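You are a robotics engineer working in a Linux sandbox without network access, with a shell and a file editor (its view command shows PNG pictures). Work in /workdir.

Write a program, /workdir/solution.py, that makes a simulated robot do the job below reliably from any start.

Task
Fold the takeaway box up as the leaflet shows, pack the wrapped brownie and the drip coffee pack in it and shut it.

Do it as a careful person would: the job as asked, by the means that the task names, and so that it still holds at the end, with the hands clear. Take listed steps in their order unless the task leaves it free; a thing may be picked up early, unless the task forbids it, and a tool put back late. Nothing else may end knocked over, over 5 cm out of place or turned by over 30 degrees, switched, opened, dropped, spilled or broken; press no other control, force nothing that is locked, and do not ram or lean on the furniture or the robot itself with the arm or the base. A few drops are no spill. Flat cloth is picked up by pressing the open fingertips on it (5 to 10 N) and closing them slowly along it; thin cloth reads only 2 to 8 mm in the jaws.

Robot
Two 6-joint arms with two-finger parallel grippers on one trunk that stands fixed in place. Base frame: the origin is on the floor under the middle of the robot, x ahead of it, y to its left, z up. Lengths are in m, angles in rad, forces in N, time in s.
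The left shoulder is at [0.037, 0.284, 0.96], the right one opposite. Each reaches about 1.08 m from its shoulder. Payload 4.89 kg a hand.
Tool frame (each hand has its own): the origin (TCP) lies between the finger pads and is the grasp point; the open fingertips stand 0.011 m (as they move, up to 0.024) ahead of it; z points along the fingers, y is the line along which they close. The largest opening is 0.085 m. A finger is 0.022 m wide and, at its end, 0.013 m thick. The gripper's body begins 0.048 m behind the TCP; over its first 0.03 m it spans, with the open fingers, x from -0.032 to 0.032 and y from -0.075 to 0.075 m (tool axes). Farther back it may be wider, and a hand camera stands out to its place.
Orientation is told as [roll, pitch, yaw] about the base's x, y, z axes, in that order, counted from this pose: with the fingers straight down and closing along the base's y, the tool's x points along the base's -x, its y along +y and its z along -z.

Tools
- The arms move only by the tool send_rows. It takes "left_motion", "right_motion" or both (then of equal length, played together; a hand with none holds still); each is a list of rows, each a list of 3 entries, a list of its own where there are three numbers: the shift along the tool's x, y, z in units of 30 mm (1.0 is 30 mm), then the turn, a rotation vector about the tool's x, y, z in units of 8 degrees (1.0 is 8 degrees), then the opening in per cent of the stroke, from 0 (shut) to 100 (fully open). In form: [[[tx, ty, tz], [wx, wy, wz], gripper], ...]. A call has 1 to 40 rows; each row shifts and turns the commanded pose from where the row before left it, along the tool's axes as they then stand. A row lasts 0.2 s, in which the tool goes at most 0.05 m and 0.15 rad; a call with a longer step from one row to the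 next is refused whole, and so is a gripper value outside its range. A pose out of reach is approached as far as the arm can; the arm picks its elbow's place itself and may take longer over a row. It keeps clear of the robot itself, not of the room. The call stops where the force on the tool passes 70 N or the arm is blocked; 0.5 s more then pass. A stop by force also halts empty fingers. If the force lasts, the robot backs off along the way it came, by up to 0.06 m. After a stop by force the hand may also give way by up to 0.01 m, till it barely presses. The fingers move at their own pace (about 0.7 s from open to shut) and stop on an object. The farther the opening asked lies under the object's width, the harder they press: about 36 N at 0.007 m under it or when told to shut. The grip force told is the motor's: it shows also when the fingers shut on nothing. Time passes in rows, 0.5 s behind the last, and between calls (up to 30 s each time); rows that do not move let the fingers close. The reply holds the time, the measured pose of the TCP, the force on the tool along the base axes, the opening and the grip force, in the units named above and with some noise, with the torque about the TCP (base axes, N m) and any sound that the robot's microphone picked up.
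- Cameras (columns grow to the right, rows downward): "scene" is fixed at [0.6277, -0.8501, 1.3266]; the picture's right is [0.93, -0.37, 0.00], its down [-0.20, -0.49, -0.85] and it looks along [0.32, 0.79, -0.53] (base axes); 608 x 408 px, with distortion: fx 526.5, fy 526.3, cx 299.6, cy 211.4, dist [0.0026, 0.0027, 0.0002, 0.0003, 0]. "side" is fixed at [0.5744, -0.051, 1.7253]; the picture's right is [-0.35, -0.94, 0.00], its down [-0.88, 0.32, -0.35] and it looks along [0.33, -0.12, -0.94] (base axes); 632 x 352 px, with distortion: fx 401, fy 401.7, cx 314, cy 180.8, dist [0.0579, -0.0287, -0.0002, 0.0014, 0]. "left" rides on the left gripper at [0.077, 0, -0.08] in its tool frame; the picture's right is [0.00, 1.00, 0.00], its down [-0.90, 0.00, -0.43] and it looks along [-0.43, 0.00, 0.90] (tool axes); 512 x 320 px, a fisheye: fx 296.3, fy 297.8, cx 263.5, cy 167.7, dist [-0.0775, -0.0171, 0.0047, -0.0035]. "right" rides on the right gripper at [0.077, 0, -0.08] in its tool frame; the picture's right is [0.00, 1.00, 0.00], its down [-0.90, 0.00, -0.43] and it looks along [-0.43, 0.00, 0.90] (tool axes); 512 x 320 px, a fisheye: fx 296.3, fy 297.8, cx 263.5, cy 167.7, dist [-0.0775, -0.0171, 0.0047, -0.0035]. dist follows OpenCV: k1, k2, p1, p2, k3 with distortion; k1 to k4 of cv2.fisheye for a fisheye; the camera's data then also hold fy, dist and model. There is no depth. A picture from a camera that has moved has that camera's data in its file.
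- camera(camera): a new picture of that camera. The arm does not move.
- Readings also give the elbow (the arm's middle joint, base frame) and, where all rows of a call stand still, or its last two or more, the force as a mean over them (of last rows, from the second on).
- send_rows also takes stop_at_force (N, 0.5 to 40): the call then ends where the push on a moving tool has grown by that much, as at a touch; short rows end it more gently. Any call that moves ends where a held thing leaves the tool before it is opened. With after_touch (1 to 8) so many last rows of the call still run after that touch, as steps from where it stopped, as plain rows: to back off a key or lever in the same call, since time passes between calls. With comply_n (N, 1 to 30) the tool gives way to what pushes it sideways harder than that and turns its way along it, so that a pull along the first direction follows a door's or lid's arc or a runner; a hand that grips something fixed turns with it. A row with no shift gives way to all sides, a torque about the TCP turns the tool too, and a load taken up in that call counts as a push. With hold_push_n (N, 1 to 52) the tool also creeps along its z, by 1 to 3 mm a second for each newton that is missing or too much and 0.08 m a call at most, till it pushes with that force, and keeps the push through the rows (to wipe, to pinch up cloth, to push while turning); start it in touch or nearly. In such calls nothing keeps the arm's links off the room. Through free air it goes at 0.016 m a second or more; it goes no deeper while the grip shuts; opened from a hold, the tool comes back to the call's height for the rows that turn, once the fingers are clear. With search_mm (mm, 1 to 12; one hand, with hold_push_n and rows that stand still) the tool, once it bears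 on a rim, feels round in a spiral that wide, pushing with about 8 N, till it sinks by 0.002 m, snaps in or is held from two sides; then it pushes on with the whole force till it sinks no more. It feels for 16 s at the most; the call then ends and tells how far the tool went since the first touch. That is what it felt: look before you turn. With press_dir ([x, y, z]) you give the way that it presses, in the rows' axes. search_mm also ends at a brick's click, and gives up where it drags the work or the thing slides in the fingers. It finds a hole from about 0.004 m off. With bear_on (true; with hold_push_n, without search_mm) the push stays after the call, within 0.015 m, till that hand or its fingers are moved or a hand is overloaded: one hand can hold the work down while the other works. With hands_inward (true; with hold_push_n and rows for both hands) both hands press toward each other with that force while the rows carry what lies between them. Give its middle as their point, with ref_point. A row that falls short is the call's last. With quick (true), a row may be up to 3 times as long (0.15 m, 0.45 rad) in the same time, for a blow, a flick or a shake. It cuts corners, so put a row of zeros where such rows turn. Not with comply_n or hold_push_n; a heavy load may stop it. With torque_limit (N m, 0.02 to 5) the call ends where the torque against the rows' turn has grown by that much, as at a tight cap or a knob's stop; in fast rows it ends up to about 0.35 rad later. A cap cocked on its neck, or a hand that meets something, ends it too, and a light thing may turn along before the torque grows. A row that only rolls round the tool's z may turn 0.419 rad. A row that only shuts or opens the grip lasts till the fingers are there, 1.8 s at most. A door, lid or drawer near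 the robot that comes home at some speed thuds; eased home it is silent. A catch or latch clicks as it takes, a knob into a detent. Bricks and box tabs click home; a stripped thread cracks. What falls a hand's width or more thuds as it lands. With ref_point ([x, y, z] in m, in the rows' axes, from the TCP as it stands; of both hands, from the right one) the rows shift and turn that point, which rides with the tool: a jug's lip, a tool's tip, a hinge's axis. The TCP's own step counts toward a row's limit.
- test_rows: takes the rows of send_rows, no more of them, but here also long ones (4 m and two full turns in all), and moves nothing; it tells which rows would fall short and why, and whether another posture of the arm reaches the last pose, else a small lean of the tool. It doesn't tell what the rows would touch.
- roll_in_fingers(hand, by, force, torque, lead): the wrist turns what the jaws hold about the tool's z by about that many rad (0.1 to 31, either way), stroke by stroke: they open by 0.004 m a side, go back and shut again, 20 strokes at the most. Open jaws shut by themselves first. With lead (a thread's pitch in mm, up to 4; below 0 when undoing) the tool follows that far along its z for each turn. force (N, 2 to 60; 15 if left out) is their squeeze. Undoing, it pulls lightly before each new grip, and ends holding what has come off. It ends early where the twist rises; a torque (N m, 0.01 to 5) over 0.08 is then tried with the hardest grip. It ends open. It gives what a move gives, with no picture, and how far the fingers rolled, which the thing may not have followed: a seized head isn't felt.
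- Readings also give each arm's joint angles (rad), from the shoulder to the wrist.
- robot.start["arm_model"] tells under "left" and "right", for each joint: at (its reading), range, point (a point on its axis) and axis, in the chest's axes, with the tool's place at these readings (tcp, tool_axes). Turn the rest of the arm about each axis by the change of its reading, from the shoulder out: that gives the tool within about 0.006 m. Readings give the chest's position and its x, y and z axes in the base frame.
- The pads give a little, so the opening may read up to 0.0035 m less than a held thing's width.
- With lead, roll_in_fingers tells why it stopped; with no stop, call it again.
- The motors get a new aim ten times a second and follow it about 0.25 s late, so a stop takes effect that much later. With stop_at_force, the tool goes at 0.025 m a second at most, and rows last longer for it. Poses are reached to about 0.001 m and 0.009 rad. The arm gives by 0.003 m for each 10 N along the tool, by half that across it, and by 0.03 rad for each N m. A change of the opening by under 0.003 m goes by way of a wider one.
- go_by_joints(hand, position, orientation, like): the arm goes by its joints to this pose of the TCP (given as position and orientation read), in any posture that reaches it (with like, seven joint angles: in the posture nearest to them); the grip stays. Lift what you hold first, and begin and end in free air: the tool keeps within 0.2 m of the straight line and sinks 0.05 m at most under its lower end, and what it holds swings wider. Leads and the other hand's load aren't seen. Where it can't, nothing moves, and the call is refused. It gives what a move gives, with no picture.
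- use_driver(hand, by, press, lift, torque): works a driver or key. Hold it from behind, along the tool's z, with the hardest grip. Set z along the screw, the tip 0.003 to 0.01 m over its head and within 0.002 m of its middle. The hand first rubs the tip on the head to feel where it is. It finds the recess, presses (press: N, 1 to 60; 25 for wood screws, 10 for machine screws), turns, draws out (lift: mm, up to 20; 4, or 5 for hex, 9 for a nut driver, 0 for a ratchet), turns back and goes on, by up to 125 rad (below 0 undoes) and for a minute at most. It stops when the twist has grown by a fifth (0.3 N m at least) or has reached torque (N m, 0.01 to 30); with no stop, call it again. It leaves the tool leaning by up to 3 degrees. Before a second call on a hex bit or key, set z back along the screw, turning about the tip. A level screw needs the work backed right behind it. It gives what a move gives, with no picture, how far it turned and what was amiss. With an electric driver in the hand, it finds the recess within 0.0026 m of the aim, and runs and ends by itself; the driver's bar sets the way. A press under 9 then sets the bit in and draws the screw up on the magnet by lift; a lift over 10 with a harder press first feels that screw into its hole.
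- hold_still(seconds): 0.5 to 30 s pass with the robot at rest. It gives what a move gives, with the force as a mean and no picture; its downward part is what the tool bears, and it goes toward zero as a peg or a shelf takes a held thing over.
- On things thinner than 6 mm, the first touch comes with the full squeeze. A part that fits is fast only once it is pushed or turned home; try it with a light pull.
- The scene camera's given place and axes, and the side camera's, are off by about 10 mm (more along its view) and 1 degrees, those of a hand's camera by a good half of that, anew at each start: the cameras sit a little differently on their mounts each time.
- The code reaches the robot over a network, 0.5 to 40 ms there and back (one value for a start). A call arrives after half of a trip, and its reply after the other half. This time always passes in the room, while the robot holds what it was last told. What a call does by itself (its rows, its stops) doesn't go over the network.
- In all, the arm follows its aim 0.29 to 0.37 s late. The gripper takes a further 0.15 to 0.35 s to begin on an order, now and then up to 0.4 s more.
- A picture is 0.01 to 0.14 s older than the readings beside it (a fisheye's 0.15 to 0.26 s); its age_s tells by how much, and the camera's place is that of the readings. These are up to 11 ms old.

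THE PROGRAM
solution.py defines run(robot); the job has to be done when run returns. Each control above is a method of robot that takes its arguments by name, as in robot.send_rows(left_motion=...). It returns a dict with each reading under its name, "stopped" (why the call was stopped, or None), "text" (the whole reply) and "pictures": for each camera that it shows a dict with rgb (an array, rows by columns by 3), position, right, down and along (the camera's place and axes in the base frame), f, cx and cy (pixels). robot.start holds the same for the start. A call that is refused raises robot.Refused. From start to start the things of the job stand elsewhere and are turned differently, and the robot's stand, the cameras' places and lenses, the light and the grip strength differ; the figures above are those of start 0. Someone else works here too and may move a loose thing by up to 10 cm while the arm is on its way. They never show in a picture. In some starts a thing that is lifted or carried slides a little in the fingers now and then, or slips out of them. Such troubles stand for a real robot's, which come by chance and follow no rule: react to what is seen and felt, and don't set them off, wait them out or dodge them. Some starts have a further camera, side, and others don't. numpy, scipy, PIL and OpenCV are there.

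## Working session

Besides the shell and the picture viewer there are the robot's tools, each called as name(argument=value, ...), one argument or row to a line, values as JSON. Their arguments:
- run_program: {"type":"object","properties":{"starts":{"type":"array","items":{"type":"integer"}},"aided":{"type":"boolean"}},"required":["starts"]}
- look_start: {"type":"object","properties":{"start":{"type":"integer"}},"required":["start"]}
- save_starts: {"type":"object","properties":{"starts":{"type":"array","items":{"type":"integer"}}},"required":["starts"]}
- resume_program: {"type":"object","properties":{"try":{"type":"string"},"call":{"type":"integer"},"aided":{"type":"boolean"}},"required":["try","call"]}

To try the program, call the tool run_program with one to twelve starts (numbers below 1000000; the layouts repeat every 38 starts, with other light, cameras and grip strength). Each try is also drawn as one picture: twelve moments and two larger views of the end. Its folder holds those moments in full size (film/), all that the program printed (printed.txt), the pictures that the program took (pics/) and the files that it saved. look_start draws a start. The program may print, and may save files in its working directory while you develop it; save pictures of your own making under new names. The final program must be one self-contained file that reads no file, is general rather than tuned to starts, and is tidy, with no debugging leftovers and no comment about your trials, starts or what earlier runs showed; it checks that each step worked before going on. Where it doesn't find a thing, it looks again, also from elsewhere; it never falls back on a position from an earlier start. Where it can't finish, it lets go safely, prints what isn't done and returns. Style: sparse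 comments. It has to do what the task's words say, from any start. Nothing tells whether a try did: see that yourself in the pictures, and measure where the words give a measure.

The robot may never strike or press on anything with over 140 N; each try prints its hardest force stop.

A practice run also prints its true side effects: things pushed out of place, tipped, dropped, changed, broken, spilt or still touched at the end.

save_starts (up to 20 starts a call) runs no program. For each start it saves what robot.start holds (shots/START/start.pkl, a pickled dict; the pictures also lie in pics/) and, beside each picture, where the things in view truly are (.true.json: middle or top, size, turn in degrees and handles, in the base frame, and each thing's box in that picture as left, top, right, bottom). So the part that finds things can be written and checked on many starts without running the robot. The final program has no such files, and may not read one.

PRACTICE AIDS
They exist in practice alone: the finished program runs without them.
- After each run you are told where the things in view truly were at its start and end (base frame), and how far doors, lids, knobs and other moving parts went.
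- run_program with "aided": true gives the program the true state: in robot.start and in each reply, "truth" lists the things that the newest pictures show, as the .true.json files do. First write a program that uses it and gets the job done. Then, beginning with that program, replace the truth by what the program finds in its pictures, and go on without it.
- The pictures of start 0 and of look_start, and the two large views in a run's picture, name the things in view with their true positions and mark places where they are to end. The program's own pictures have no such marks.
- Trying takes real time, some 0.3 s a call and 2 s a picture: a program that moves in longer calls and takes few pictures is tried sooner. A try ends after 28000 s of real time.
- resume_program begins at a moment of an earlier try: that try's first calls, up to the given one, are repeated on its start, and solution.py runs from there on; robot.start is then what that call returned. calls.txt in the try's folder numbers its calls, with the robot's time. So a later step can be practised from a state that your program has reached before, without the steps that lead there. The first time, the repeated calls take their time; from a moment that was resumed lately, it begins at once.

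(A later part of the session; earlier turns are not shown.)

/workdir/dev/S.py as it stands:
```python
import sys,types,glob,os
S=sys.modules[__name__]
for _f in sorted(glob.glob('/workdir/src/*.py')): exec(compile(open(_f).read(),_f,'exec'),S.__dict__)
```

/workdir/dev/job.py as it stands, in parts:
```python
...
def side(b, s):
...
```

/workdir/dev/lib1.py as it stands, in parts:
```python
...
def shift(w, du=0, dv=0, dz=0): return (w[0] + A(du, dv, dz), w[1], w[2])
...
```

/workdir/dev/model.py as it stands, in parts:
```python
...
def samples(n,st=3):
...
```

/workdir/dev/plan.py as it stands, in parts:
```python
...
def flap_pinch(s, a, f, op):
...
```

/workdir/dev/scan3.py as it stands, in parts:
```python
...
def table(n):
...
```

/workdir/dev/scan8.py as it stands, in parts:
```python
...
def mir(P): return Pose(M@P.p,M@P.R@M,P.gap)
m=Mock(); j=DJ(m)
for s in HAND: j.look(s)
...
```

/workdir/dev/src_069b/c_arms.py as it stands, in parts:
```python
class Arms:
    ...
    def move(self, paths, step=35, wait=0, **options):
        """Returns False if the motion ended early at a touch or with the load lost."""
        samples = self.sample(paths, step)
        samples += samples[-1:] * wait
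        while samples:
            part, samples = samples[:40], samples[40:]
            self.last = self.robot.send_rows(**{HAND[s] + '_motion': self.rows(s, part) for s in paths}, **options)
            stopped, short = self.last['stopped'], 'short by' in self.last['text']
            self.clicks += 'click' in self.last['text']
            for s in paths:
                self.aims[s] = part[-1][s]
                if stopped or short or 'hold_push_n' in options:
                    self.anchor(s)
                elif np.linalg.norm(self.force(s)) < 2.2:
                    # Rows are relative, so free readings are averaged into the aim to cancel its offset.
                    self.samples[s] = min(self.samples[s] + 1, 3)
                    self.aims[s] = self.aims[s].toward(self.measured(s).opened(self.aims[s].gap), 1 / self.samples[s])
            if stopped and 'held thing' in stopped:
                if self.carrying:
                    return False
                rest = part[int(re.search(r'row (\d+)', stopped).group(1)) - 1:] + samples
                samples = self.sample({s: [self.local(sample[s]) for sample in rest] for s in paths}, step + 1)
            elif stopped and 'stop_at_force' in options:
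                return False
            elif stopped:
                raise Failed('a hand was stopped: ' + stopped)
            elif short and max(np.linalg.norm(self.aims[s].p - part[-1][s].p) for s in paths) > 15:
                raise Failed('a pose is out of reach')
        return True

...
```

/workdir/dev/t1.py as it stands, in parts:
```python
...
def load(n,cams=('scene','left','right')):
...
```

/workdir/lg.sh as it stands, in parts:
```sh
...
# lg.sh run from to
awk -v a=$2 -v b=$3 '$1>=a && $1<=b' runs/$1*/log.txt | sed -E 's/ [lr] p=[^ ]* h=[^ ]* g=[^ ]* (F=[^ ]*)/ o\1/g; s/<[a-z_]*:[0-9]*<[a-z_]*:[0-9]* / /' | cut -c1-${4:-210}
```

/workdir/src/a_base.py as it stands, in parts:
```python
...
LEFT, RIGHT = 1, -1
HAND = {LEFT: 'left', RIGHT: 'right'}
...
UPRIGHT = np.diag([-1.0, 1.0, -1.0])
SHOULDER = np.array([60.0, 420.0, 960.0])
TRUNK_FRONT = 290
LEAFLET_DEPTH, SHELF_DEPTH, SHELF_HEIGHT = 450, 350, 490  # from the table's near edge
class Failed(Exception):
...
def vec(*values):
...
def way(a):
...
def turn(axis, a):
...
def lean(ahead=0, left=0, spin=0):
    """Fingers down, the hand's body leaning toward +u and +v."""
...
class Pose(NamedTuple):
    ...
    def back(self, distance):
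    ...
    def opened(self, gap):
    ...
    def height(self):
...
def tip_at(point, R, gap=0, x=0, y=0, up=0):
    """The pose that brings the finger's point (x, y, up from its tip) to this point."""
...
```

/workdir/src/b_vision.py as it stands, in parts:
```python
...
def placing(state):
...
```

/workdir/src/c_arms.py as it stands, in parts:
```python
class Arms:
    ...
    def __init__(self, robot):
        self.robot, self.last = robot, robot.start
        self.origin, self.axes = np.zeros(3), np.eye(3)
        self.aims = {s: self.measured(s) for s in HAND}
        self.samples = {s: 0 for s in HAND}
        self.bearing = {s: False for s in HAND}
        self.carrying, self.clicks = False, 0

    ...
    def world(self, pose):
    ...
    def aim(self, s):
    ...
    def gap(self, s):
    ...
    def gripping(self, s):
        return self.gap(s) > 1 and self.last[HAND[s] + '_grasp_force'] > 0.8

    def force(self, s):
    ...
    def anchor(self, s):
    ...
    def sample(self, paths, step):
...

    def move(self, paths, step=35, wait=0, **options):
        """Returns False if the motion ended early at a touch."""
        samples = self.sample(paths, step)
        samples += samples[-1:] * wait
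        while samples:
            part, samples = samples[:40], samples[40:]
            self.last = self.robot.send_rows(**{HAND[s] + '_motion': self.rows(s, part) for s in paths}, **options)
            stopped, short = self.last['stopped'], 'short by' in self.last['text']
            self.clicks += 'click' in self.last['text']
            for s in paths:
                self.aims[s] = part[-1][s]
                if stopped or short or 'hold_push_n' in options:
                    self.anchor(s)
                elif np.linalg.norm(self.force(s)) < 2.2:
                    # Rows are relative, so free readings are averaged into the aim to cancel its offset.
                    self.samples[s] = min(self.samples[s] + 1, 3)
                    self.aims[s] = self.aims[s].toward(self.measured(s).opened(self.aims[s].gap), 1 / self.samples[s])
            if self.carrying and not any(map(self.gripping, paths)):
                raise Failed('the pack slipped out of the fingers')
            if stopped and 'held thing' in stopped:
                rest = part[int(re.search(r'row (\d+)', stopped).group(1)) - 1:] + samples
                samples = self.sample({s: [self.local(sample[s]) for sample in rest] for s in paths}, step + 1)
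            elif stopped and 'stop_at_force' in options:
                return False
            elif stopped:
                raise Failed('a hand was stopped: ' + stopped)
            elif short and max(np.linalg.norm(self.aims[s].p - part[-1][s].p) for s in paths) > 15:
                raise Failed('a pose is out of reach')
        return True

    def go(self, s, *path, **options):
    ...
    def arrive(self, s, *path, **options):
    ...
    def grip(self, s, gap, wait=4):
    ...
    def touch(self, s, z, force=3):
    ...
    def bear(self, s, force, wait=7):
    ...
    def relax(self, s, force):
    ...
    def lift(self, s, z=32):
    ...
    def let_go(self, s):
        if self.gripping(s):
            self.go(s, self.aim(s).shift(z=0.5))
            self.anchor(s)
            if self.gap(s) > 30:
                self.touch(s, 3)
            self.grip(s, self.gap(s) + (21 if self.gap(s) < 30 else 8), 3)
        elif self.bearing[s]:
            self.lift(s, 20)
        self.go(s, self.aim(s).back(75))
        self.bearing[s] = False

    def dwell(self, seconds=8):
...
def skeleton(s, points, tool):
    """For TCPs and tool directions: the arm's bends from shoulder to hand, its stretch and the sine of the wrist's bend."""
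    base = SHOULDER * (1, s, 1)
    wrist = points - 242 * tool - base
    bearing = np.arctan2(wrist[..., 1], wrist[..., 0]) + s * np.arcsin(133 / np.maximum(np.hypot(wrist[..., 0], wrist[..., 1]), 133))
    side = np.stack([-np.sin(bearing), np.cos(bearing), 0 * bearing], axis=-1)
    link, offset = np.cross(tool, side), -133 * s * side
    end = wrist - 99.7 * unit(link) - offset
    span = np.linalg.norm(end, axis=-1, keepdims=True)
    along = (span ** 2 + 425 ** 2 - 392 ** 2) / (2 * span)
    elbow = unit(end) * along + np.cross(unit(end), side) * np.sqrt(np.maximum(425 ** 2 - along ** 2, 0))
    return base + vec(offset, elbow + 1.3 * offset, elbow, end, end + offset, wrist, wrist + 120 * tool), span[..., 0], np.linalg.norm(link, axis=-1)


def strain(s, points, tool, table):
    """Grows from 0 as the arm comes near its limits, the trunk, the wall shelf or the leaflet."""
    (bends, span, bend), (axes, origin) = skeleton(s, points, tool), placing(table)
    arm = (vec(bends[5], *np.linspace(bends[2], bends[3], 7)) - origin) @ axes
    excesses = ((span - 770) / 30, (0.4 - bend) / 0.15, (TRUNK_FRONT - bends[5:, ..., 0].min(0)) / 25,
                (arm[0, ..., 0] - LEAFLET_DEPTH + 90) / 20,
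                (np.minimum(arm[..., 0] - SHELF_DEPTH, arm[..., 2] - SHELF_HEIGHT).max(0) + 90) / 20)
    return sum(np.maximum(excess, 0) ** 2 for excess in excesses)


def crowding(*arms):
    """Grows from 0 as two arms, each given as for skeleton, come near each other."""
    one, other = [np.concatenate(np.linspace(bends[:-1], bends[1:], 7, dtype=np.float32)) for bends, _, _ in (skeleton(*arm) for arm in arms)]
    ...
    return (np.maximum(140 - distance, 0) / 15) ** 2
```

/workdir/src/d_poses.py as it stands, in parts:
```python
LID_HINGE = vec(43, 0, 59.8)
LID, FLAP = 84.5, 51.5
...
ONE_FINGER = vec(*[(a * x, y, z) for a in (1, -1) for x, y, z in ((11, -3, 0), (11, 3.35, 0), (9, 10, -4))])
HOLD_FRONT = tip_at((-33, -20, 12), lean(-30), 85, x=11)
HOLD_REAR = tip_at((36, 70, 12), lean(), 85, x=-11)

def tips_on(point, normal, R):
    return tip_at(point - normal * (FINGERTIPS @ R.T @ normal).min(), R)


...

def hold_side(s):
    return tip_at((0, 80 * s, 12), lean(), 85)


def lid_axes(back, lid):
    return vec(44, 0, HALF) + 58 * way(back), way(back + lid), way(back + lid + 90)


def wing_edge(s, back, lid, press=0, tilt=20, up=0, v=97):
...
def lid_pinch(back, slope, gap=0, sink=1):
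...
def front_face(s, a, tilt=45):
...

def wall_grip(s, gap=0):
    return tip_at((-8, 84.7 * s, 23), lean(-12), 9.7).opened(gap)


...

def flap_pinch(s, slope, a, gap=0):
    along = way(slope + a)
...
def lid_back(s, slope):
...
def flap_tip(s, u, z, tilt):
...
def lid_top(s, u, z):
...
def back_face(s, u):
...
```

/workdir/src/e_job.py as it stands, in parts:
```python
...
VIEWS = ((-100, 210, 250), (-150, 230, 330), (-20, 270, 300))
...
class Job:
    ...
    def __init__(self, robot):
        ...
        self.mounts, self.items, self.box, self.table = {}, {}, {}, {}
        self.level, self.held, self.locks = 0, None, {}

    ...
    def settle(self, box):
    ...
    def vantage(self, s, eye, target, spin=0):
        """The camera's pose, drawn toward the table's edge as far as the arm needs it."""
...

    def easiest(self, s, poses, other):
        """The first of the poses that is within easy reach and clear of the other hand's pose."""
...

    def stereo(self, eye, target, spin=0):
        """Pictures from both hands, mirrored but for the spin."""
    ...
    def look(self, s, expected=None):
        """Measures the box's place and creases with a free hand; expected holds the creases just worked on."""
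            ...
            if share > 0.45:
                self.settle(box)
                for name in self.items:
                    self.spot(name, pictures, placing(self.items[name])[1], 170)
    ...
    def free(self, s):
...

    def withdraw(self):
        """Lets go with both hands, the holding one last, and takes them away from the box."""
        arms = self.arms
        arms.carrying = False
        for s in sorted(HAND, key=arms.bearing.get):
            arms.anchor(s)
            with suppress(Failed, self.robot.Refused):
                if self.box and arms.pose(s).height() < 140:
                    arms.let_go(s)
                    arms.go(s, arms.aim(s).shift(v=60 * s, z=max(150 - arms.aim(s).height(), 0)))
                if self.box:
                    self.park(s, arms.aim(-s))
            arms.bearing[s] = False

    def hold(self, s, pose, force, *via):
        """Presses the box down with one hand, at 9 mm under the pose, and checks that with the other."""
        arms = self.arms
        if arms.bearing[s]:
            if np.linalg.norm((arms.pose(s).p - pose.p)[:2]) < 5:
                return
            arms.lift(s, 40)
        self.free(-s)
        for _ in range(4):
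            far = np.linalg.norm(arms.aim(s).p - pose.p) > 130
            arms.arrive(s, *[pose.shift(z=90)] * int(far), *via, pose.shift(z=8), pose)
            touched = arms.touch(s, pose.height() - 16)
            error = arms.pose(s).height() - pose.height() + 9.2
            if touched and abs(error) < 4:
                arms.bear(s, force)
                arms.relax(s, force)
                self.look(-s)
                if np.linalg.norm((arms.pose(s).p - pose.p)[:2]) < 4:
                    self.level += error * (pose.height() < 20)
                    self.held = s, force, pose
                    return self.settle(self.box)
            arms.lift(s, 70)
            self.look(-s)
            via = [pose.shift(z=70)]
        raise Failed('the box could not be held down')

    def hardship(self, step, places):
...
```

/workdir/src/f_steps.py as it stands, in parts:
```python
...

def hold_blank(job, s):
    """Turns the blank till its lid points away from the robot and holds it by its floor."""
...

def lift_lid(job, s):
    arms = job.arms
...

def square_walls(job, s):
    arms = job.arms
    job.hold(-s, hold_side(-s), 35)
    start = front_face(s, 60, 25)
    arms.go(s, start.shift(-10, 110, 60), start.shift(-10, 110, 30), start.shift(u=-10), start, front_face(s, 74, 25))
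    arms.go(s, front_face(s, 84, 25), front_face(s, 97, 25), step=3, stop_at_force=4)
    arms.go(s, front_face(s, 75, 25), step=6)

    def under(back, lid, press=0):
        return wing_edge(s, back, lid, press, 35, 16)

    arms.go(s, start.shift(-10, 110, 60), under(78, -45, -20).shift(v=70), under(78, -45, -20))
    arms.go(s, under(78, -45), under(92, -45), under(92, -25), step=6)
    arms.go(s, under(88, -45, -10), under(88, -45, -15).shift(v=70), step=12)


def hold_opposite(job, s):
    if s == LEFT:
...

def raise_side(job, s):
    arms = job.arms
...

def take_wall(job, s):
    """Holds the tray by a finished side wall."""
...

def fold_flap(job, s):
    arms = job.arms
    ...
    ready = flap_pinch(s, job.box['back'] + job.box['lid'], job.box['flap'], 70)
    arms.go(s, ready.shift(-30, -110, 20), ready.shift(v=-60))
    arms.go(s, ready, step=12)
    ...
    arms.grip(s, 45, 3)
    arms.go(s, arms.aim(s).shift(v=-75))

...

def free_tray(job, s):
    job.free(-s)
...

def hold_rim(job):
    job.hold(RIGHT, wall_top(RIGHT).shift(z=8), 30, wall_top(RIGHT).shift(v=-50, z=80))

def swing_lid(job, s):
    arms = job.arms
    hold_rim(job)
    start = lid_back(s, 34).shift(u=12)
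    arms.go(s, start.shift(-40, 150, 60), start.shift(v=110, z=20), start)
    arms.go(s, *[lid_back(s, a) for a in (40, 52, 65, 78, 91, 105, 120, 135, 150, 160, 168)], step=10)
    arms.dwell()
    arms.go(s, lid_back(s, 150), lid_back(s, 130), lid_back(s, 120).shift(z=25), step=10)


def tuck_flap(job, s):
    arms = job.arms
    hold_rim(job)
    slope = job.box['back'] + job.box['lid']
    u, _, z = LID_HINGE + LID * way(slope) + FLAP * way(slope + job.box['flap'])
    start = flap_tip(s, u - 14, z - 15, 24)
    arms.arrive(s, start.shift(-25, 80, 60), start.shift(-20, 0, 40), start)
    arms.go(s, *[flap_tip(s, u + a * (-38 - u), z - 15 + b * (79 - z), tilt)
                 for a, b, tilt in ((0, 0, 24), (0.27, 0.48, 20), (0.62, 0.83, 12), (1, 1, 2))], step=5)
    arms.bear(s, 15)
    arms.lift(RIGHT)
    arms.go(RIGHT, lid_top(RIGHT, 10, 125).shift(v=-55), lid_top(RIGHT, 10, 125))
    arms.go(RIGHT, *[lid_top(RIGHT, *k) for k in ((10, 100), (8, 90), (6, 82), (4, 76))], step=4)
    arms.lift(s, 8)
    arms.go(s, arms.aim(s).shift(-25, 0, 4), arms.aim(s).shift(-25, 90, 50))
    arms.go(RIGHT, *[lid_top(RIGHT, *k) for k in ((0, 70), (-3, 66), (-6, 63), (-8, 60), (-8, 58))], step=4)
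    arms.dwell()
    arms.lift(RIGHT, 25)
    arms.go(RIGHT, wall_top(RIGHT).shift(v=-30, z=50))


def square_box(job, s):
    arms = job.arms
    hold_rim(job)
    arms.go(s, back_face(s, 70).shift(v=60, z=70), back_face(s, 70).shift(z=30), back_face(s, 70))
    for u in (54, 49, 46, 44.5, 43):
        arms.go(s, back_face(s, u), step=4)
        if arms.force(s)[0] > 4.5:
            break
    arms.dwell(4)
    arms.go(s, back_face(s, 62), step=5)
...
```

```bash
cd /workdir; sed -i "s/^m=Mock(); j=DJ(m)$/m=Mock(); j=DJ(m); j.table=dict(x=0,y=0,z=0,yaw=0); j.easiest=lambda s,p,o:p[0]/" dev/scan8.py; time python3 dev/scan8.py
```

```text
layout 1 [138.  -0.   0.] {'x': np.float64(531.4192641962564), 'y': np.float64(-302.58073580374355), 'z': 748, 'yaw': 45}
  lift the lid           now    0.2 ok  880 best 0.0 [82  0 -8] | now    8.1 ok  235 best 0.0 [ 106 -160   28]
  raise the back wall    now   60.9 ok  348 best 0.0 [ 82 140  -8] | now   16.5 ok  124 best 0.0 [ 106 -160   28]
  raise the front wall   now    0.0 ok 1273 best 0.0 [  82 -100   -2] | now   19.5 ok   54 best 0.0 [130  80 -50]
  fold the right ears    now    2.0 ok  808 best 0.0 [ 82 -20  -8] | now    7.3 ok  272 best 0.0 [  82 -160    4]
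  fold the left ears     now    7.3 ok  294 best 0.0 [  82 -160    4] | now    2.0 ok  808 best 0.0 [ 82 -20  -8]
  square the walls       now    2.6 ok    0 best 1.4 [106 120  -8] | now    0.0 ok 1116 best 0.0 [  82 -100   -8]
  raise the left side    now    2.7 ok  165 best 0.0 [ 94 140 -14] | now    0.0 ok 1304 best 0.0 [  82 -100   -8]
  lock the left side     now    1.4 ok    8 best 0.5 [82 40 -8] | now    6.4 ok  655 best 0.0 [ 82 120  -8]
  raise the right side   now    1.2 ok  767 best 0.0 [ 82 160  -8] | now    0.0 ok  540 best 0.0 [ 82 -80  -8]
  lock the right side    now    6.7 ok  483 best 0.0 [ 94 200 -14] | now    0.4 ok  164 best 0.0 [  82 -100   -8]
  fold the flap          now   40.6 ok  386 best 0.0 [ 82 120  -8] | now   15.5 ok  150 best 0.0 [ 106 -160   22]
  fold the right wing    now   36.6 ok  351 best 0.0 [ 82 200  -8] | now   21.8 ok   25 best 0.4 [106 -20  22]
  fold the left wing     now   21.8 ok   25 best 0.4 [106   0  22] | now   36.6 ok  349 best 0.0 [ 82 200  -8]
  swing the lid over     now    5.7 ok  409 best 0.0 [  94 -120   16] | now    0.0 ok  924 best 0.0 [  82 -100   -8]
  tuck the flap in       now    0.0 ok  857 best 0.0 [  82 -120   -8] | now    0.0 ok 1050 best 0.0 [  82 -160   -2]
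  square the box         now    0.9 ok  809 best 0.0 [  82 -120    4] | now    0.0 ok 1177 best 0.0 [  82 -160   -8]
layout 4 [138.  -0.   0.] {'x': np.float64(602.4192641962564), 'y': np.float64(-231.58073580374355), 'z': 748, 'yaw': 45}
  lift the lid           now   28.3 ok  591 best 0.0 [82 40 -8] | now    3.5 ok  813 best 0.0 [  82 -160   -2]
  raise the back wall    now   85.1 ok  164 best 0.0 [106 160 -26] | now    4.0 ok  601 best 0.0 [  82 -160    4]
  raise the front wall   now    0.0 ok 1354 best 0.0 [  82 -100   -2] | now   17.8 ok  170 best 0.0 [118  80 -44]
  fold the right ears    now   15.3 ok  519 best 0.0 [82 80 -8] | now    0.5 ok  713 best 0.0 [  82 -160   -8]
  fold the left ears     now    0.5 ok  748 best 0.0 [  82 -160   -8] | now   15.3 ok  519 best 0.0 [82 80 -8]
  square the walls       now    2.2 ok  210 best 0.0 [118 200 -14] | now    3.0 ok  767 best 0.0 [ 82 -20  -8]
  raise the left side    now    1.1 ok  402 best 0.0 [ 82 140  -8] | now    0.0 ok 1049 best 0.0 [  82 -100   -8]
  lock the left side     now    0.3 ok  173 best 0.0 [ 94 -40 -14] | now   21.2 ok  514 best 0.0 [ 82 100  -8]
  raise the right side   now    0.4 ok  875 best 0.0 [82 80 -8] | now    0.0 ok  859 best 0.0 [ 82 -80  -8]
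  lock the right side    now   21.2 ok  517 best 0.0 [ 94 140 -14] | now    0.0 ok  397 best 0.0 [  82 -100   -8]
  fold the flap          now   55.4 ok  185 best 0.0 [118 120 -44] | now    3.7 ok  601 best 0.0 [  82 -160   -2]
  fold the right wing    now   61.6 ok  176 best 0.0 [106 160 -26] | now    5.0 ok  247 best 0.0 [ 94 -80  10]
  fold the left wing     now    5.9 ok  243 best 0.0 [ 94 -80  10] | now   62.3 ok  176 best 0.0 [106 160 -26]
  swing the lid over     now    0.2 ok  803 best 0.0 [  82 -120   -2] | now    4.1 ok  738 best 0.0 [82  0 -8]
  tuck the flap in       now    0.0 ok  967 best 0.0 [  82 -120   -8] | now    0.0 ok 1058 best 0.0 [  82 -120   -8]
  square the box         now    0.0 ok 1064 best 0.0 [  82 -120    4] | now    0.0 ok 1177 best 0.0 [  82 -120   -8]
layout 0 [138.   0.   0.] {'x': np.float64(660.0), 'y': np.float64(-142.0), 'z': 748, 'yaw': 0}
  lift the lid           now    1.8 ok  772 best 0.0 [  82 -120   -8] | now   17.7 ok  404 best 0.0 [ 82 160   4]
  raise the back wall    now   15.0 ok  515 best 0.0 [ 106 -140  -26] | now   34.3 ok  349 best 0.0 [94 80 16]
  raise the front wall   now    1.4 ok  690 best 0.0 [ 82 -20  -2] | now    0.1 ok  864 best 0.0 [ 82 -40  -8]
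  fold the right ears    now    0.1 ok  644 best 0.0 [ 82 -60  -2] | now    0.5 ok  863 best 0.0 [  82 -140    4]
  fold the left ears     now    0.5 ok  863 best 0.0 [  82 -140    4] | now    0.1 ok  644 best 0.0 [ 82 -60  -2]
  square the walls       now    1.7 ok  665 best 0.0 [ 82 -80   4] | now    0.1 ok  675 best 0.0 [ 82 -60  -2]
  raise the left side    now    0.8 ok  787 best 0.0 [ 82 -40   4] | now    0.1 ok  891 best 0.0 [ 82 -60  -2]
  lock the left side     now    0.3 ok  794 best 0.0 [ 82 -60   4] | now    0.1 ok  735 best 0.0 [ 82 -60  -2]
  raise the right side   now    0.0 ok 1190 best 0.0 [  82 -140   -2] | now    0.8 ok  800 best 0.0 [ 82 -40   4]
  lock the right side    now    0.0 ok  990 best 0.0 [  82 -140   -2] | now    0.3 ok  799 best 0.0 [ 82 -60   4]
  fold the flap          now   10.1 ok  519 best 0.0 [ 82 -20  -8] | now   18.9 ok  492 best 0.0 [94 80 10]
  fold the right wing    now   11.0 ok  498 best 0.0 [82 20 -8] | now   21.8 ok  387 best 0.0 [ 94 160  10]
  fold the left wing     now   21.8 ok  387 best 0.0 [ 94 160  10] | now   11.0 ok  498 best 0.0 [82 20 -8]
  swing the lid over     now   16.2 ok  314 best 0.0 [ 82 120   4] | now    0.4 ok  595 best 0.0 [  82 -160   -2]
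  tuck the flap in       now    0.4 ok  853 best 0.0 [ 82 -80   4] | now    0.0 ok  932 best 0.0 [  82 -100    4]
  square the box         now    5.9 ok  539 best 0.0 [82 20  4] | now    0.0 ok  953 best 0.0 [  82 -160   -2]
layout 2 [138.   0.   0.] {'x': np.float64(612.0), 'y': np.float64(-40.0), 'z': 748, 'yaw': 0}
  lift the lid           now    0.1 ok  963 best 0.0 [  82 -160   -8] | now    2.3 ok  807 best 0.0 [ 82 -80   4]
  raise the back wall    now    5.7 ok  692 best 0.0 [  82 -160   -8] | now   12.9 ok  570 best 0.0 [ 82 100   4]
  raise the front wall   now    0.0 ok 1030 best 0.0 [  82 -160   -8] | now    0.0 ok 1101 best 0.0 [  82 -140   -8]
  fold the right ears    now    0.0 ok 1132 best 0.0 [  82 -160   -8] | now    0.0 ok 1058 best 0.0 [  82 -160   -8]
  fold the left ears     now    0.0 ok 1058 best 0.0 [  82 -160   -8] | now    0.0 ok 1132 best 0.0 [  82 -160   -8]
  square the walls       now    0.0 ok 1067 best 0.0 [  82 -160   -8] | now    0.0 ok 1124 best 0.0 [  82 -160   -8]
  raise the left side    now    0.0 ok 1329 best 0.0 [  82 -160   -8] | now    0.0 ok 1408 best 0.0 [  82 -160   -8]
  lock the left side     now    0.0 ok 1178 best 0.0 [  82 -160   -8] | now    0.0 ok 1224 best 0.0 [  82 -160   -8]
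  raise the right side   now    0.0 ok 1479 best 0.0 [  82 -160   -8] | now    0.0 ok 1343 best 0.0 [  82 -160   -8]
  lock the right side    now    0.0 ok 1274 best 0.0 [  82 -160   -8] | now    0.0 ok 1180 best 0.0 [  82 -160   -8]
  fold the flap          now    1.6 ok  813 best 0.0 [  82 -120   -8] | now    5.2 ok  703 best 0.0 [ 82 -80   4]
  fold the right wing    now    2.4 ok  793 best 0.0 [  82 -160   -8] | now    6.7 ok  678 best 0.0 [ 82 -20   4]
  fold the left wing     now    6.7 ok  678 best 0.0 [ 82 -20   4] | now    2.4 ok  793 best 0.0 [  82 -160   -8]
  swing the lid over     now    1.3 ok  859 best 0.0 [ 82 -80   4] | now    0.0 ok  979 best 0.0 [  82 -160   -8]
  tuck the flap in       now    0.0 ok 1343 best 0.0 [  82 -160   -8] | now    0.0 ok 1374 best 0.0 [  82 -160   -8]
  square the box         now    0.0 ok 1182 best 0.0 [  82 -140    4] | now    0.0 ok 1288 best 0.0 [  82 -160   -8]
layout 8 [ 219.    0. -131.] {'x': np.float64(613.0), 'y': np.float64(4.0), 'z': 748, 'yaw': 0}
  lift the lid           now    0.0 ok  897 best 0.0 [  82 -160   -8] | now   69.7 ok  865 best 0.0 [  82 -120    4]
  raise the back wall    now    0.0 ok  673 best 0.0 [  82 -160   -8] | now  239.3 ok  582 best 0.0 [82 80  4]
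  raise the front wall   now   17.3 ok  993 best 0.0 [  82 -160   -8] | now    0.0 ok 1127 best 0.0 [  82 -160   -8]
  fold the right ears    now    0.0 ok 1146 best 0.0 [  82 -160   -8] | now  101.5 ok 1046 best 0.0 [  82 -160   -8]
  fold the left ears     now  101.5 ok 1046 best 0.0 [  82 -160   -8] | now    0.0 ok 1146 best 0.0 [  82 -160   -8]
  square the walls       now   45.1 ok 1106 best 0.0 [  82 -160   -8] | now    2.1 ok 1077 best 0.0 [  82 -160   -8]
  raise the left side    now   10.7 ok 1355 best 0.0 [  82 -160   -8] | now    0.8 ok 1368 best 0.0 [  82 -160   -8]
  lock the left side     now  122.5 ok 1151 best 0.0 [  82 -160   -8] | now    0.2 ok 1234 best 0.0 [  82 -160   -8]
  raise the right side   now    0.0 ok 1435 best 0.0 [  82 -160   -8] | now   10.7 ok 1375 best 0.0 [  82 -160   -8]
  lock the right side    now    0.0 ok 1275 best 0.0 [  82 -160   -8] | now  122.5 ok 1174 best 0.0 [  82 -160   -8]
  fold the flap          now    0.0 ok  806 best 0.0 [  82 -160   -8] | now  205.6 ok  702 best 0.0 [  82 -140    4]
  fold the right wing    now    0.0 ok  785 best 0.0 [  82 -160   -8] | now  237.8 ok  680 best 0.0 [ 82 -60   4]
  fold the left wing     now  242.1 ok  680 best 0.0 [ 82 -60   4] | now    0.0 ok  785 best 0.0 [  82 -160   -8]
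  swing the lid over     now   43.1 ok  926 best 0.0 [  82 -120    4] | now    2.0 ok  908 best 0.0 [  82 -160   -8]
  tuck the flap in       now    7.1 ok 1354 best 0.0 [  82 -160   -8] | now    5.1 ok 1364 best 0.0 [  82 -160   -8]
  square the box         now    8.9 ok 1250 best 0.0 [  82 -160   -2] | now    2.5 ok 1215 best 0.0 [  82 -160   -8]
real	6m31.360s
user	6m23.443s
sys	0m8.010s
```

```bash
cd /workdir; python3 - <<'E'
import pickle,numpy as np
G,res=pickle.load(open('dev/scan8.pkl','rb'))
seq=[('lift the lid',0),('raise the back wall',0),('raise the front wall',0),('fold the left ears',0),('fold the right ears',0),('square the walls',1),('raise the left side',1),('lock the left side',1),('raise the right side',1),('lock the right side',1),('fold the flap',1),('fold the left wing',0),('fold the right wing',0),('swing the lid over',1),('tuck the flap in',1),('square the box',1)]
for n in (1,4,0,2,8):
    i=0; out=[]
    while i<len(seq):
        j=i+1
        while j<len(seq) and (np.max([res[n,w][m] for w,m in seq[i:j+1]],0)<0.8).sum()>=2: j+=1
        c=np.max([res[n,w][m] for w,m in seq[i:j]],0)
        out.append(f'{i}-{j-1}: {(c<0.8).sum()} {G[c.argmin()].astype(int).tolist()} {c.min():.1f}'); i=j
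    print(n,' | '.join(out))
E
```

```text
1 0-2: 240 [82, 140, -8] 0.0 | 3-3: 281 [82, -160, 4] 0.0 | 4-9: 4 [82, 40, -8] 0.4 | 10-11: 13 [106, 0, 22] 0.4 | 12-15: 105 [82, 200, -8] 0.0
4 0-2: 160 [106, 160, -26] 0.0 | 3-9: 4 [82, 80, -8] 0.3 | 10-11: 217 [94, -80, 10] 0.0 | 12-15: 81 [106, 160, -26] 0.0
0 0-9: 11 [94, 120, -14] 0.6 | 10-11: 369 [94, 160, 10] 0.0 | 12-15: 203 [82, 20, -8] 0.0
2 0-15: 9 [82, 20, -2] 0.3
8 0-15: 7 [82, -20, -2] 0.3
```

```bash
cd /workdir; awk '$1>=358 && $1<=368' runs/070_start16/log.txt | sed -E 's/<[a-z_]*:[0-9]*<[a-z_]*:[0-9]* / /' | cut -c1-128; cat > /tmp/c.py <<'E'
import sys; sys.path[:0]=['/workdir','/workdir/dev']
from S import *
def dist(*arms):
    one, other = [np.concatenate(np.linspace(b[:-1], b[1:], 7)) for b,_,_ in (skeleton(*a) for a in arms)]
    return np.min([np.linalg.norm(other - p, axis=-1).min(0) for p in one], axis=0)
def w(box,s,P):
    Q,O=placing(box); return s,O+Q@P.p,Q@P.R[:,2]
for box in (dict(x=566,y=-190,z=748,yaw=26),dict(x=576,y=-207,z=748,yaw=31),dict(x=550,y=-180,z=748,yaw=20)):
    for sh in ((-20,-130,20),(0,-90,0),(0,0,0)):
        P=lid_pinch(19,57,85,0).shift(*sh); print(box,np.round(P.p),dist(w(box,RIGHT,P),w(box,LEFT,HOLD_FRONT.shift(z=-9))), skeleton(*w(box,RIGHT,P))[1:])
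    print(np.round(skeleton(*w(box,RIGHT,lid_pinch(19,57,85,0).shift(-20,-130,20)))[0]))
E
python3 /tmp/c.py; grep -E '^(82|95|108|122) ' runs/070_start1/log.txt | cut -c1-175
```

```text
358 t=658 look:741 l p=[-15,85,45] h=19.0 g=9.4/20 F=[0,0,12] r* p=[-27,-148,195] h=159.1 g=85.2/0 F=[0,0,-1] eFL=89,iL=96,oL=90
360 t=662 push:412 l* p=[-25,78,45] h=18.8 g=9.4/20 F=[3,3,12] r p=[-29,-148,195] h=159.1 g=85.2/0 F=[0,1,0] eFL=89,iL=96,oL=90,
361 t=663 push:412 l* p=[-13,85,45] h=18.8 g=9.4/20 F=[0,2,14] r p=[-81,-130,195] h=159.2 g=85.2/0 F=[0,0,-1] eFL=89,iL=96,oL=90
362 t=665 look:741 l p=[-13,85,45] h=18.7 g=9.4/20 F=[1,1,10] r* p=[-27,-149,191] h=155.8 g=85.2/0 F=[0,-1,1] eFL=89,iL=96,oL=90
364 t=666 let_go:432 l* p=[-15,85,45] h=18.7 g=9.4/20 F=[1,1,11] r p=[-26,-150,192] h=155.9 g=85.2/0 F=[0,0,0] eFL=89,iL=96,oL=9
365 t=668 grip:405 l* p=[-15,85,44] h=19.2 g=30.4/0 F=[0,0,0] r p=[-26,-150,191] h=155.7 g=85.2/0 F=[-1,1,0] eFL=89,iL=95,oL=90,
366 t=670 let_go:439 l* p=[-32,85,110] h=85.4 g=30.4/0 F=[1,1,0] r p=[-26,-150,191] h=155.6 g=85.2/0 F=[0,1,-1] tL=85,eFL=89,iL=
367 t=672 look:741 l* p=[-30,148,192] h=155.9 g=84.9/0 F=[0,0,1] r p=[-26,-150,191] h=155.6 g=85.2/0 F=[0,0,-1] wR=93,tR=81,tL=8
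{'x': 566, 'y': -190, 'z': 748, 'yaw': 26} [ 122. -197.  107.] 119.89222527022636 (array(795.49529186), np.float64(0.935163591324851))
{'x': 566, 'y': -190, 'z': 748, 'yaw': 26} [ 142. -157.   87.] 112.65763956096778 (array(792.99066388), np.float64(0.9202133922745297))
{'x': 566, 'y': -190, 'z': 748, 'yaw': 26} [142. -67.  87.] 157.62231938436753 (array(758.73233412), np.float64(0.890239201928204))
[[  82. -289.  960.]
 [ 480. -314. 1112.]
 [ 452. -484. 1112.]
 [ 837. -548. 1075.]
 [ 858. -416. 1075.]
 [ 921. -427.  998.]
 [ 842. -371.  927.]]
{'x': 576, 'y': -207, 'z': 748, 'yaw': 31} [ 122. -197.  107.] 41.913369857807126 (array(826.04824025), np.float64(0.9519255354534645))
{'x': 576, 'y': -207, 'z': 748, 'yaw': 31} [ 142. -157.   87.] 32.1158435721466 (array(820.63486774), np.float64(0.9392926468743772))
{'x': 576, 'y': -207, 'z': 748, 'yaw': 31} [142. -67.  87.] 133.5708745173478 (array(780.63532202), np.float64(0.9142033243742841))
[[  79. -288.  960.]
 [ 505. -308. 1020.]
 [ 481. -480. 1020.]
 [ 870. -535. 1076.]
 [ 888. -403. 1076.]
 [ 950. -412.  998.]
 [ 867. -363.  927.]]
{'x': 550, 'y': -180, 'z': 748, 'yaw': 20} [ 122. -197.  107.] 167.2916984365291 (array(751.93004825), np.float64(0.916388762469654))
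{'x': 550, 'y': -180, 'z': 748, 'yaw': 20} [ 142. -157.   87.] 157.9864828308017 (array(752.361781), np.float64(0.8988938644797781))
{'x': 550, 'y': -180, 'z': 748, 'yaw': 20} [142. -67.  87.] 180.02535360702586 (array(724.23514603), np.float64(0.8634632056498096))
[[  87. -290.  960.]
 [ 452. -324. 1178.]
 [ 418. -494. 1178.]
 [ 788. -570. 1074.]
 [ 815. -439. 1074.]
 [ 878. -452.  998.]
 [ 806. -388.  927.]]
82 t=130 raise_back:947<do_step:1388<attempt:1396 l p=[-29,-18,17] h=2.1 g=86.1/1 F=[-4,1,8] r* p=[120,-193,107] h=67.4 g=85.3/0 F=[0,0,0] back=19,wR=1,lid=37 stopped in row 1
95 t=148 raise_back:947<do_step:1388<attempt:1396 l p=[-31,-15,17] h=1.9 g=86.1/1 F=[-3,-8,21] r* p=[120,-199,112] h=72.5 g=85.3/0 F=[0,1,0] front=1,back=19,wR=1,lid=37 stoppe
108 t=165 raise_back:947<do_step:1388<attempt:1396 l p=[-31,-19,17] h=2.1 g=85.5/0 F=[-3,0,8] r* p=[125,-191,104] h=63.9 g=85.3/0 F=[0,-1,0] front=1,back=19,wR=1,lid=37 stoppe
122 t=184 raise_back:947<do_step:1388<attempt:1396 l p=[-31,-21,17] h=2.0 g=86.0/1 F=[-8,0,18] r* p=[124,-193,110] h=69.5 g=85.3/0 F=[0,-1,0] front=1,back=19,wR=1,lid=37 stopp
```

```bash
cd /workdir; cat > /tmp/c.py <<'E'
import sys,pickle; sys.path[:0]=['/workdir','/workdir/dev']
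from S import *
np.set_printoptions(suppress=True,precision=3,linewidth=160)
for n in (0,1,4,16):
    st=pickle.load(open(f'shots/{n}/start.pkl','rb'))
    print(n,[ (k,st[k]) for k in st if 'chest' in k or 'elbow' in k])
    if n<2:
        am=st['arm_model']['right']
        for k,v in (am.items() if isinstance(am,dict) else enumerate(am)): print('  ',k,v)
    for s in HAND:
        R=Rotation.from_euler('xyz', st[HAND[s] + '_orientation']).as_matrix() @ UPRIGHT
        print('   model',skeleton(s,1000*vec(*st[HAND[s]+'_position']),R[:,2])[0][2])
box=dict(x=746,y=-10,z=748,yaw=-7); Q,O=placing(box)
P=flap_pinch(RIGHT,34,0,70); print(P.p)
for v in (-60,-50,0): print(skeleton(RIGHT,O+Q@P.shift(v=v).p,Q@P.R[:,2])[1:])
E
python3 /tmp/c.py
```

```text
0 [('left_elbow', [0.1777, 0.3937, 1.3693]), ('right_elbow', [0.0883, -0.415, 1.3822]), ('chest position', [0.0, -0.0002, 0.96]), ('chest axes', [[1.0, 0.0, 0.0], [0.0, 1.0, 0.0], [0.0, 0.0, 1.0]])]
   at [-0.05184, 0.06074, 0.0, 1.85302, 1.91375, 1.5708, -0.05184]
   range [[-2.96706, 2.96706], [-1.65806, 1.95477], [0.0, 0.0], [0.03491, 2.86234], [-1.15192, 4.76475], [-2.96706, 2.96706], [-3.05433, 3.05433]]
   point [[0.06, -0.42, 0.0], [0.0672, -0.2822, 0.0], [0.0672, -0.2822, 0.0], [0.0861, -0.4144, 0.4242], [0.4548, -0.4335, 0.2924], [0.4614, -0.3067, 0.2924], [0.5612, -0.3119, 0.1924]]
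   axis [[0.0, 0.0, 1.0], [0.0518, 0.9987, 0.0], [0.0, 0.0, 0.0], [0.0518, 0.9987, 0.0], [-0.0518, -0.9987, 0.0], [-0.9987, 0.0518, 0.0], [-0.0001, 0.0, -1.0]]
   slides [False, False, False, False, False, False, False]
   tcp [0.5612, -0.3119, 0.0503]
   tool_axes [[-1.0, 0.0, 0.0001], [0.0, 1.0, 0.0], [-0.0001, 0.0, -1.0]]
   model [ 179.15   399.914 1367.462]
   model [  86.293 -421.315 1384.184]
1 [('left_elbow', [0.0621, 0.4108, 1.3848]), ('right_elbow', [0.1085, -0.4226, 1.3828]), ('chest position', [-0.0001, 0.0001, 0.96]), ('chest axes', [[1.0, -0.0002, 0.0], [0.0002, 1.0, 0.0], [0.0, 0.0, 1.0]])]
   at [-0.22654, 0.111, 0.0, 1.74899, 1.86017, 1.57062, -0.22637]
   range [[-2.96706, 2.96706], [-1.65806, 1.95477], [0.0, 0.0], [0.03491, 2.86234], [-1.15192, 4.76475], [-2.96706, 2.96706], [-3.05433, 3.05433]]
   point [[0.06, -0.42, 0.0], [0.091, -0.2855, 0.0], [0.091, -0.2855, 0.0], [0.1074, -0.4238, 0.4224], [0.4736, -0.5082, 0.3106], [0.5021, -0.3844, 0.3106], [0.5996, -0.4069, 0.2107]]
   axis [[0.0, 0.0, 1.0], [0.2246, 0.9744, 0.0], [0.0, 0.0, 0.0], [0.2246, 0.9744, 0.0], [-0.2246, -0.9744, 0.0], [-0.9744, 0.2246, -0.0003], [0.0003, 0.0001, -1.0]]
   slides [False, False, False, False, False, False, False]
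   tcp [0.5996, -0.4068, 0.0686]
   tool_axes [[-1.0, 0.0002, -0.0003], [0.0002, 1.0, 0.0001], [0.0003, 0.0001, -1.0]]
   model [  65.602  416.319 1384.947]
   model [ 106.275 -430.59  1382.341]
4 [('left_elbow', [-0.1028, 0.2073, 1.2933]), ('right_elbow', [0.1531, -0.4282, 1.3734]), ('chest position', [0.0, 0.0002, 0.96]), ('chest axes', [[1.0, -0.0002, 0.0], [0.0002, 1.0, 0.0], [0.0, 0.0, 1.0]])]
   model [-105.732  214.172 1292.855]
   model [ 149.649 -435.226 1375.158]
16 [('left_elbow', [0.2006, 0.4196, 1.3602]), ('right_elbow', [0.0901, -0.4048, 1.385]), ('chest position', [-0.0, 0.0001, 0.96]), ('chest axes', [[1.0, 0.0, 0.0], [0.0, 1.0, 0.0], [0.0, 0.0, 1.0]])]
   model [ 201.805  426.119 1360.598]
   model [  91.755 -412.368 1383.743]
[142.899 -68.785 127.183]
(array(822.213), np.float64(0.48430857576227476))
(array(822.965), np.float64(0.4761907858570091))
(array(827.908), np.float64(0.4365377836462656))
```

```bash
cd /workdir; cp -r src dev/src_070; python3 - <<'E'
import re
def sub(p,a,b,n=1):
    s=open(p).read(); assert s.count(a)>=1,(p,a); open(p,'w').write(s.replace(a,b) if n==0 else s.replace(a,b,n))
def cut(p,a,b,new):
    s=open(p).read(); i=s.index(a); j=s.index(b,i) if b else len(s); open(p,'w').write(s[:i]+new+s[j:])
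c='src/c_arms.py'
sub(c,"return self.gap(s) > 1 and self","return 1 < self.gap(s) < 82 and self")
sub(c,'''    def move(self, paths, step=35''','''    def check_spacing(self, samples):
        tracks = {s: [self.aims[s]] + [sample.get(s, self.aims[s]) for sample in samples] for s in HAND}
        distances = spacing(*[(s, vec(*[pose.p for pose in track]), vec(*[pose.R[:, 2] for pose in track])) for s, track in tracks.items()])
        if distances.min() < min(ARM_CONTACT, distances[0] - 5):
            raise Failed('the arms would meet')

    def move(self, paths, step=35''')
sub(c,"""        samples += samples[-1:] * wait
""","""        self.check_spacing(samples)
        samples += samples[-1:] * wait
""")
sub(c,"""            if self.gap(s) > 30:
""","""            if self.carrying:
""")
sub(c,"""            self.grip(s, self.gap(s) + (21 if self.gap(s) < 30 else 8), 3)
""","""            self.carrying = False
            self.grip(s, min(self.gap(s) + (21 if self.gap(s) < 30 else 10), 85), 3)
""")
sub(c,"wrist, wrist + 120 * tool), span","wrist, wrist + 120 * tool, wrist - 50 * tool), span")
sub(c,"bends[5:, ..., 0]","bends[5:7, ..., 0]")
cut(c,'def crowding(',None,'''def spacing(*arms):
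    """The distance between the middle lines of two arms, each given as for skeleton."""
    one, other = [np.concatenate(np.linspace(bends[:-1], bends[1:], 7, dtype=np.float32)) for bends, _, _ in (skeleton(*arm) for arm in arms)]
    return np.min([np.linalg.norm(other - point, axis=-1).min(0) for point in one], axis=0)


def crowding(*arms):
    return (np.maximum(ARM_CONTACT + 35 - spacing(*arms), 0) / 15) ** 2


''')
sub('src/a_base.py',"TRUNK_FRONT = 290","TRUNK_FRONT, ARM_CONTACT = 290, 105")

d='src/d_poses.py'
cut(d,'HOLD_FRONT =','def tips_on','''

class Hold(NamedTuple):
    """A press on the card 9 mm under the pose, reached by the shifts in via, or a pinch on a wall."""
    pose: Pose
    force: float
    via: tuple = ()
    pinch: bool = False


HOLD_FRONT = Hold(tip_at((-33, -20, 12), lean(-30), 85, x=11), 40, ((0, 0, 60),))
HOLD_REAR = Hold(tip_at((36, 70, 12), lean(), 85, x=-11), 40, ((-30, 0, 20), (-20, 0, 0)))


def hold_side(s):
    return Hold(tip_at((0, 80 * s, 12), lean(), 85), 35)


def hold_wall(s):
    return Hold(tip_at((-8, 84.7 * s, 23), lean(-12), 9.7).opened(30), 12, pinch=True)


def hold_rim(s):
    return Hold(tip_at((0, 89.5 * s, 69.3), lean(0, 25 * s, -90 * s), x=-2.7), 30, ((0, 50 * s, 72),))


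def tab_grip(s):
    """The open fingers stand over the two cut edges at the end of a flat side."""
    return tip_at((0, 198 * s, 12), lean(spin=-90 * s), 85)


''')
cut(d,'def hold_side(s):\n    return tip_at','def lid_axes','')
cut(d,'def wall_grip','def flap_pinch','')

e='src/e_job.py'
sub(e,"self.level, self.held, self.locks = 0, None, {}","self.level, self.locks = 0, {}")
cut(e,'    def easiest','    def stereo','''    def easiest(self, s, poses, *others):
        """The first of the poses that is within easy reach and clear of the other hand's poses."""
        def arm(s, pose):
            return s, self.arms.world(pose).p, self.arms.axes @ pose.R[:, 2]
        return min(poses, key=lambda pose: max(self.strain(s, pose) + max(
            crowding(arm(s, pose), arm(-s, other)) for other in (self.arms.aim(-s), *others)), 0.3))

    def view(self, s, eye=VIEWS[0]):
        yaw = self.table['yaw'] - self.box['yaw']
        spin = yaw if abs(yaw) > 55 else 0
        return self.easiest(s, [self.vantage(s, turn(Z, spin) @ ((vec(*eye) + shift) * (1, s, 1)), (30, 20 * s, 20), spin)
                                for shift in ((0, 0, 0), (0, 40, 0), (60, 30, 0), (0, 80, 0), (90, 70, 0))])

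    def park(self, s, *others):
        spin = self.table['yaw'] - self.box['yaw']
        poses = [Pose(turn(Z, spin) @ (u, v * s, 180), lean(spin=spin), 85) for v in (270, 340, 420) for u in (-90, 0, 90)]
        self.arms.go(s, self.easiest(s, poses, *others))

''')
sub(e,"""                self.settle(box)
                for name""","""                self.settle(self.box | {key: box[key] for key in ('x', 'y', 'yaw', *expected)})
                for name""")
cut(e,'    def withdraw',None,'''    def withdraw(self):
        """Lets go with both hands, the holding one last, and takes them away from the box."""
        arms = self.arms
        for s in sorted(HAND, key=arms.bearing.get):
            arms.anchor(s)
            with suppress(Failed, self.robot.Refused):
                if self.box and arms.pose(s).height() < 140:
                    arms.let_go(s)
                    arms.go(s, arms.aim(s).shift(v=60 * s, z=max(150 - arms.aim(s).height(), 0)))
                if self.box:
                    self.park(s)
            arms.bearing[s] = False
        arms.carrying = None

    def pinch(self, s, low, high, what, gap=0):
        if not low < self.arms.grip(s, gap) < high:
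            raise Failed(what + ' was missed')

    def hold(self, s, hold):
        """Holds the box with one hand and checks that with the other."""
        arms = self.arms
        if arms.bearing[s]:
            if np.linalg.norm((arms.pose(s).p - hold.pose.p)[:2]) < 6 and arms.gripping(s) == hold.pinch:
                return
            arms.let_go(s)
        self.free(-s)
        (self.take_wall if hold.pinch else self.press)(s, hold)

    def press(self, s, hold):
        arms, pose = self.arms, hold.pose
        via = [pose.shift(*shift) for shift in hold.via]
        for _ in range(4):
            far = np.linalg.norm(arms.aim(s).p - pose.p) > 130
            arms.arrive(s, *[pose.shift(z=90)] * int(far), *via, pose.shift(z=8), pose)
            touched = arms.touch(s, pose.height() - 16)
            error = arms.pose(s).height() - pose.height() + 9.2
            if touched and abs(error) < 4:
                arms.bear(s, hold.force)
                arms.relax(s, hold.force)
                self.look(-s)
                if np.linalg.norm((arms.pose(s).p - pose.p)[:2]) < 4:
                    self.level += error * (pose.height() < 20)
                    return self.settle(self.box)
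            arms.lift(s, 70)
            self.look(-s)
        raise Failed('the box could not be held down')

    def take_wall(self, s, hold):
        arms = self.arms
        arms.arrive(s, hold.pose.back(110), hold.pose.back(60))
        if not arms.go(s, hold.pose, step=5, stop_at_force=6):
            raise Failed('the side wall was missed')
        self.pinch(s, 7.5, 12, 'the side wall')
        arms.bear(s, hold.force, 3)
        self.look(-s)


''')
sub(c,"self.carrying, self.clicks = False, 0","self.carrying, self.clicks = None, 0")
sub(c,"if self.carrying and not any(map(self.gripping, paths)):\n","if self.carrying and not self.gripping(self.carrying):\n                self.carrying = None\n")
sub(c,"            if self.carrying:\n","            if self.carrying == s:\n")
sub(c,"            self.carrying = False\n","                self.carrying = None\n")
sub(e,"        arms.carrying = None\n","")

f='src/f_steps.py'
s=open(f).read()
s=re.sub(r"    (job\.hold\(.*|hold_opposite\(job, s\)|clear_way\(job, s\)|take_wall\(job, .*\)|hold_rim\(job\))\n","",s)
open(f,'w').write(s)
cut(f,'def hold_blank','def lift_lid','')
cut(f,'def hold_opposite','def raise_side','')
cut(f,'def take_wall','def fold_flap','')
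cut(f,'def hold_rim','def swing_lid','')
cut(f,'def square_walls','def raise_side','''def square_walls(job, s):
    def under(back, lid, press=0):
        return wing_edge(s, back, lid, press, 35, 16)

    arms, start = job.arms, front_face(s, 60, 25)
    arms.go(s, start.shift(-10, 110 * s, 60), start.shift(-10, 110 * s, 30), start.shift(u=-10), start, front_face(s, 74, 25))
    arms.go(s, front_face(s, 84, 25), front_face(s, 97, 25), step=3, stop_at_force=4)
    arms.go(s, front_face(s, 75, 25), step=6)
    arms.go(s, start.shift(-10, 110 * s, 60), under(78, -45, -20).shift(v=70 * s), under(78, -45, -20))
    arms.go(s, under(78, -45), under(92, -45), under(92, -25), step=6)
    arms.go(s, under(88, -45, -10), under(88, -45, -15).shift(v=70 * s), step=12)


''')
sub(f,"ready.shift(-30, -110, 20), ready.shift(v=-60))","ready.shift(-30, 110 * s, 20), ready.shift(v=60 * s))")
sub(f,"arms.go(s, arms.aim(s).shift(v=-75))","arms.go(s, arms.aim(s).shift(v=75 * s))")
cut(f,'def swing_lid',None,'''def swing_lid(job, s):
    arms, start = job.arms, lid_back(s, 34).shift(u=12)
    arms.go(s, start.shift(-40, 150 * s, 60), start.shift(v=110 * s, z=20), start)
    arms.go(s, *[lid_back(s, a) for a in (40, 52, 65, 78, 91, 105, 120, 135, 150, 160, 168)], step=10)
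    arms.dwell()
    arms.go(s, lid_back(s, 150), lid_back(s, 130), lid_back(s, 120).shift(z=25), step=10)


def tuck_flap(job, s):
    arms, slope = job.arms, job.box['back'] + job.box['lid']
    u, _, z = LID_HINGE + LID * way(slope) + FLAP * way(slope + job.box['flap'])
    start = flap_tip(s, u - 14, z - 15, 24)
    arms.arrive(s, start.shift(-25, 80 * s, 60), start.shift(-20, 0, 40), start)
    arms.go(s, *[flap_tip(s, u + a * (-38 - u), z - 15 + b * (79 - z), tilt)
                 for a, b, tilt in ((0, 0, 24), (0.27, 0.48, 20), (0.62, 0.83, 12), (1, 1, 2))], step=5)
    arms.bear(s, 15)
    arms.lift(-s)
    arms.go(-s, lid_top(-s, 10, 125).shift(v=-55 * s), lid_top(-s, 10, 125))
    arms.go(-s, *[lid_top(-s, *k) for k in ((10, 100), (8, 90), (6, 82), (4, 76))], step=4)
    arms.lift(s, 8)
    arms.go(s, arms.aim(s).shift(-25, 0, 4), arms.aim(s).shift(-25, 90 * s, 50))
    arms.go(-s, *[lid_top(-s, *k) for k in ((0, 70), (-3, 66), (-6, 63), (-8, 60), (-8, 58))], step=4)
    arms.dwell()
    arms.lift(-s, 25)
    arms.go(-s, hold_rim(-s).pose.shift(v=-30 * s, z=42))


def square_box(job, s):
    arms = job.arms
    arms.go(s, back_face(s, 70).shift(v=60 * s, z=70), back_face(s, 70).shift(z=30), back_face(s, 70))
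    for u in (54, 49, 46, 44.5, 43):
        arms.go(s, back_face(s, u), step=4)
        if arms.force(s)[0] > 4.5:
            break
    arms.dwell(4)
    arms.go(s, back_face(s, 62), step=5)
    arms.go(s, back_face(s, 62).shift(z=60))
    arms.lift(-s)
    job.park(-s)


''')
s=open(f).read(); i=s.index('def free_tray'); j=s.index('def swing_lid'); open('/tmp/packs.py','w').write(s[i:j]); open(f,'w').write(s[:i]+s[j:])
E
cat /tmp/packs.py | sed -n 1,12p; grep -n "item_grip\|item_place" src/*.py
```

```text
def free_tray(job, s):
    job.free(-s)
    for s in HAND:
        job.park(s, wall_top(-s).shift(z=90))


def on_board(job, name):
    """A pack's middle and the direction of its length, in the box's frame."""
    item, arms = job.items[name], job.arms
    return arms.axes.T @ (placing(item)[1] - arms.origin), item['yaw'] - job.box['yaw']
```

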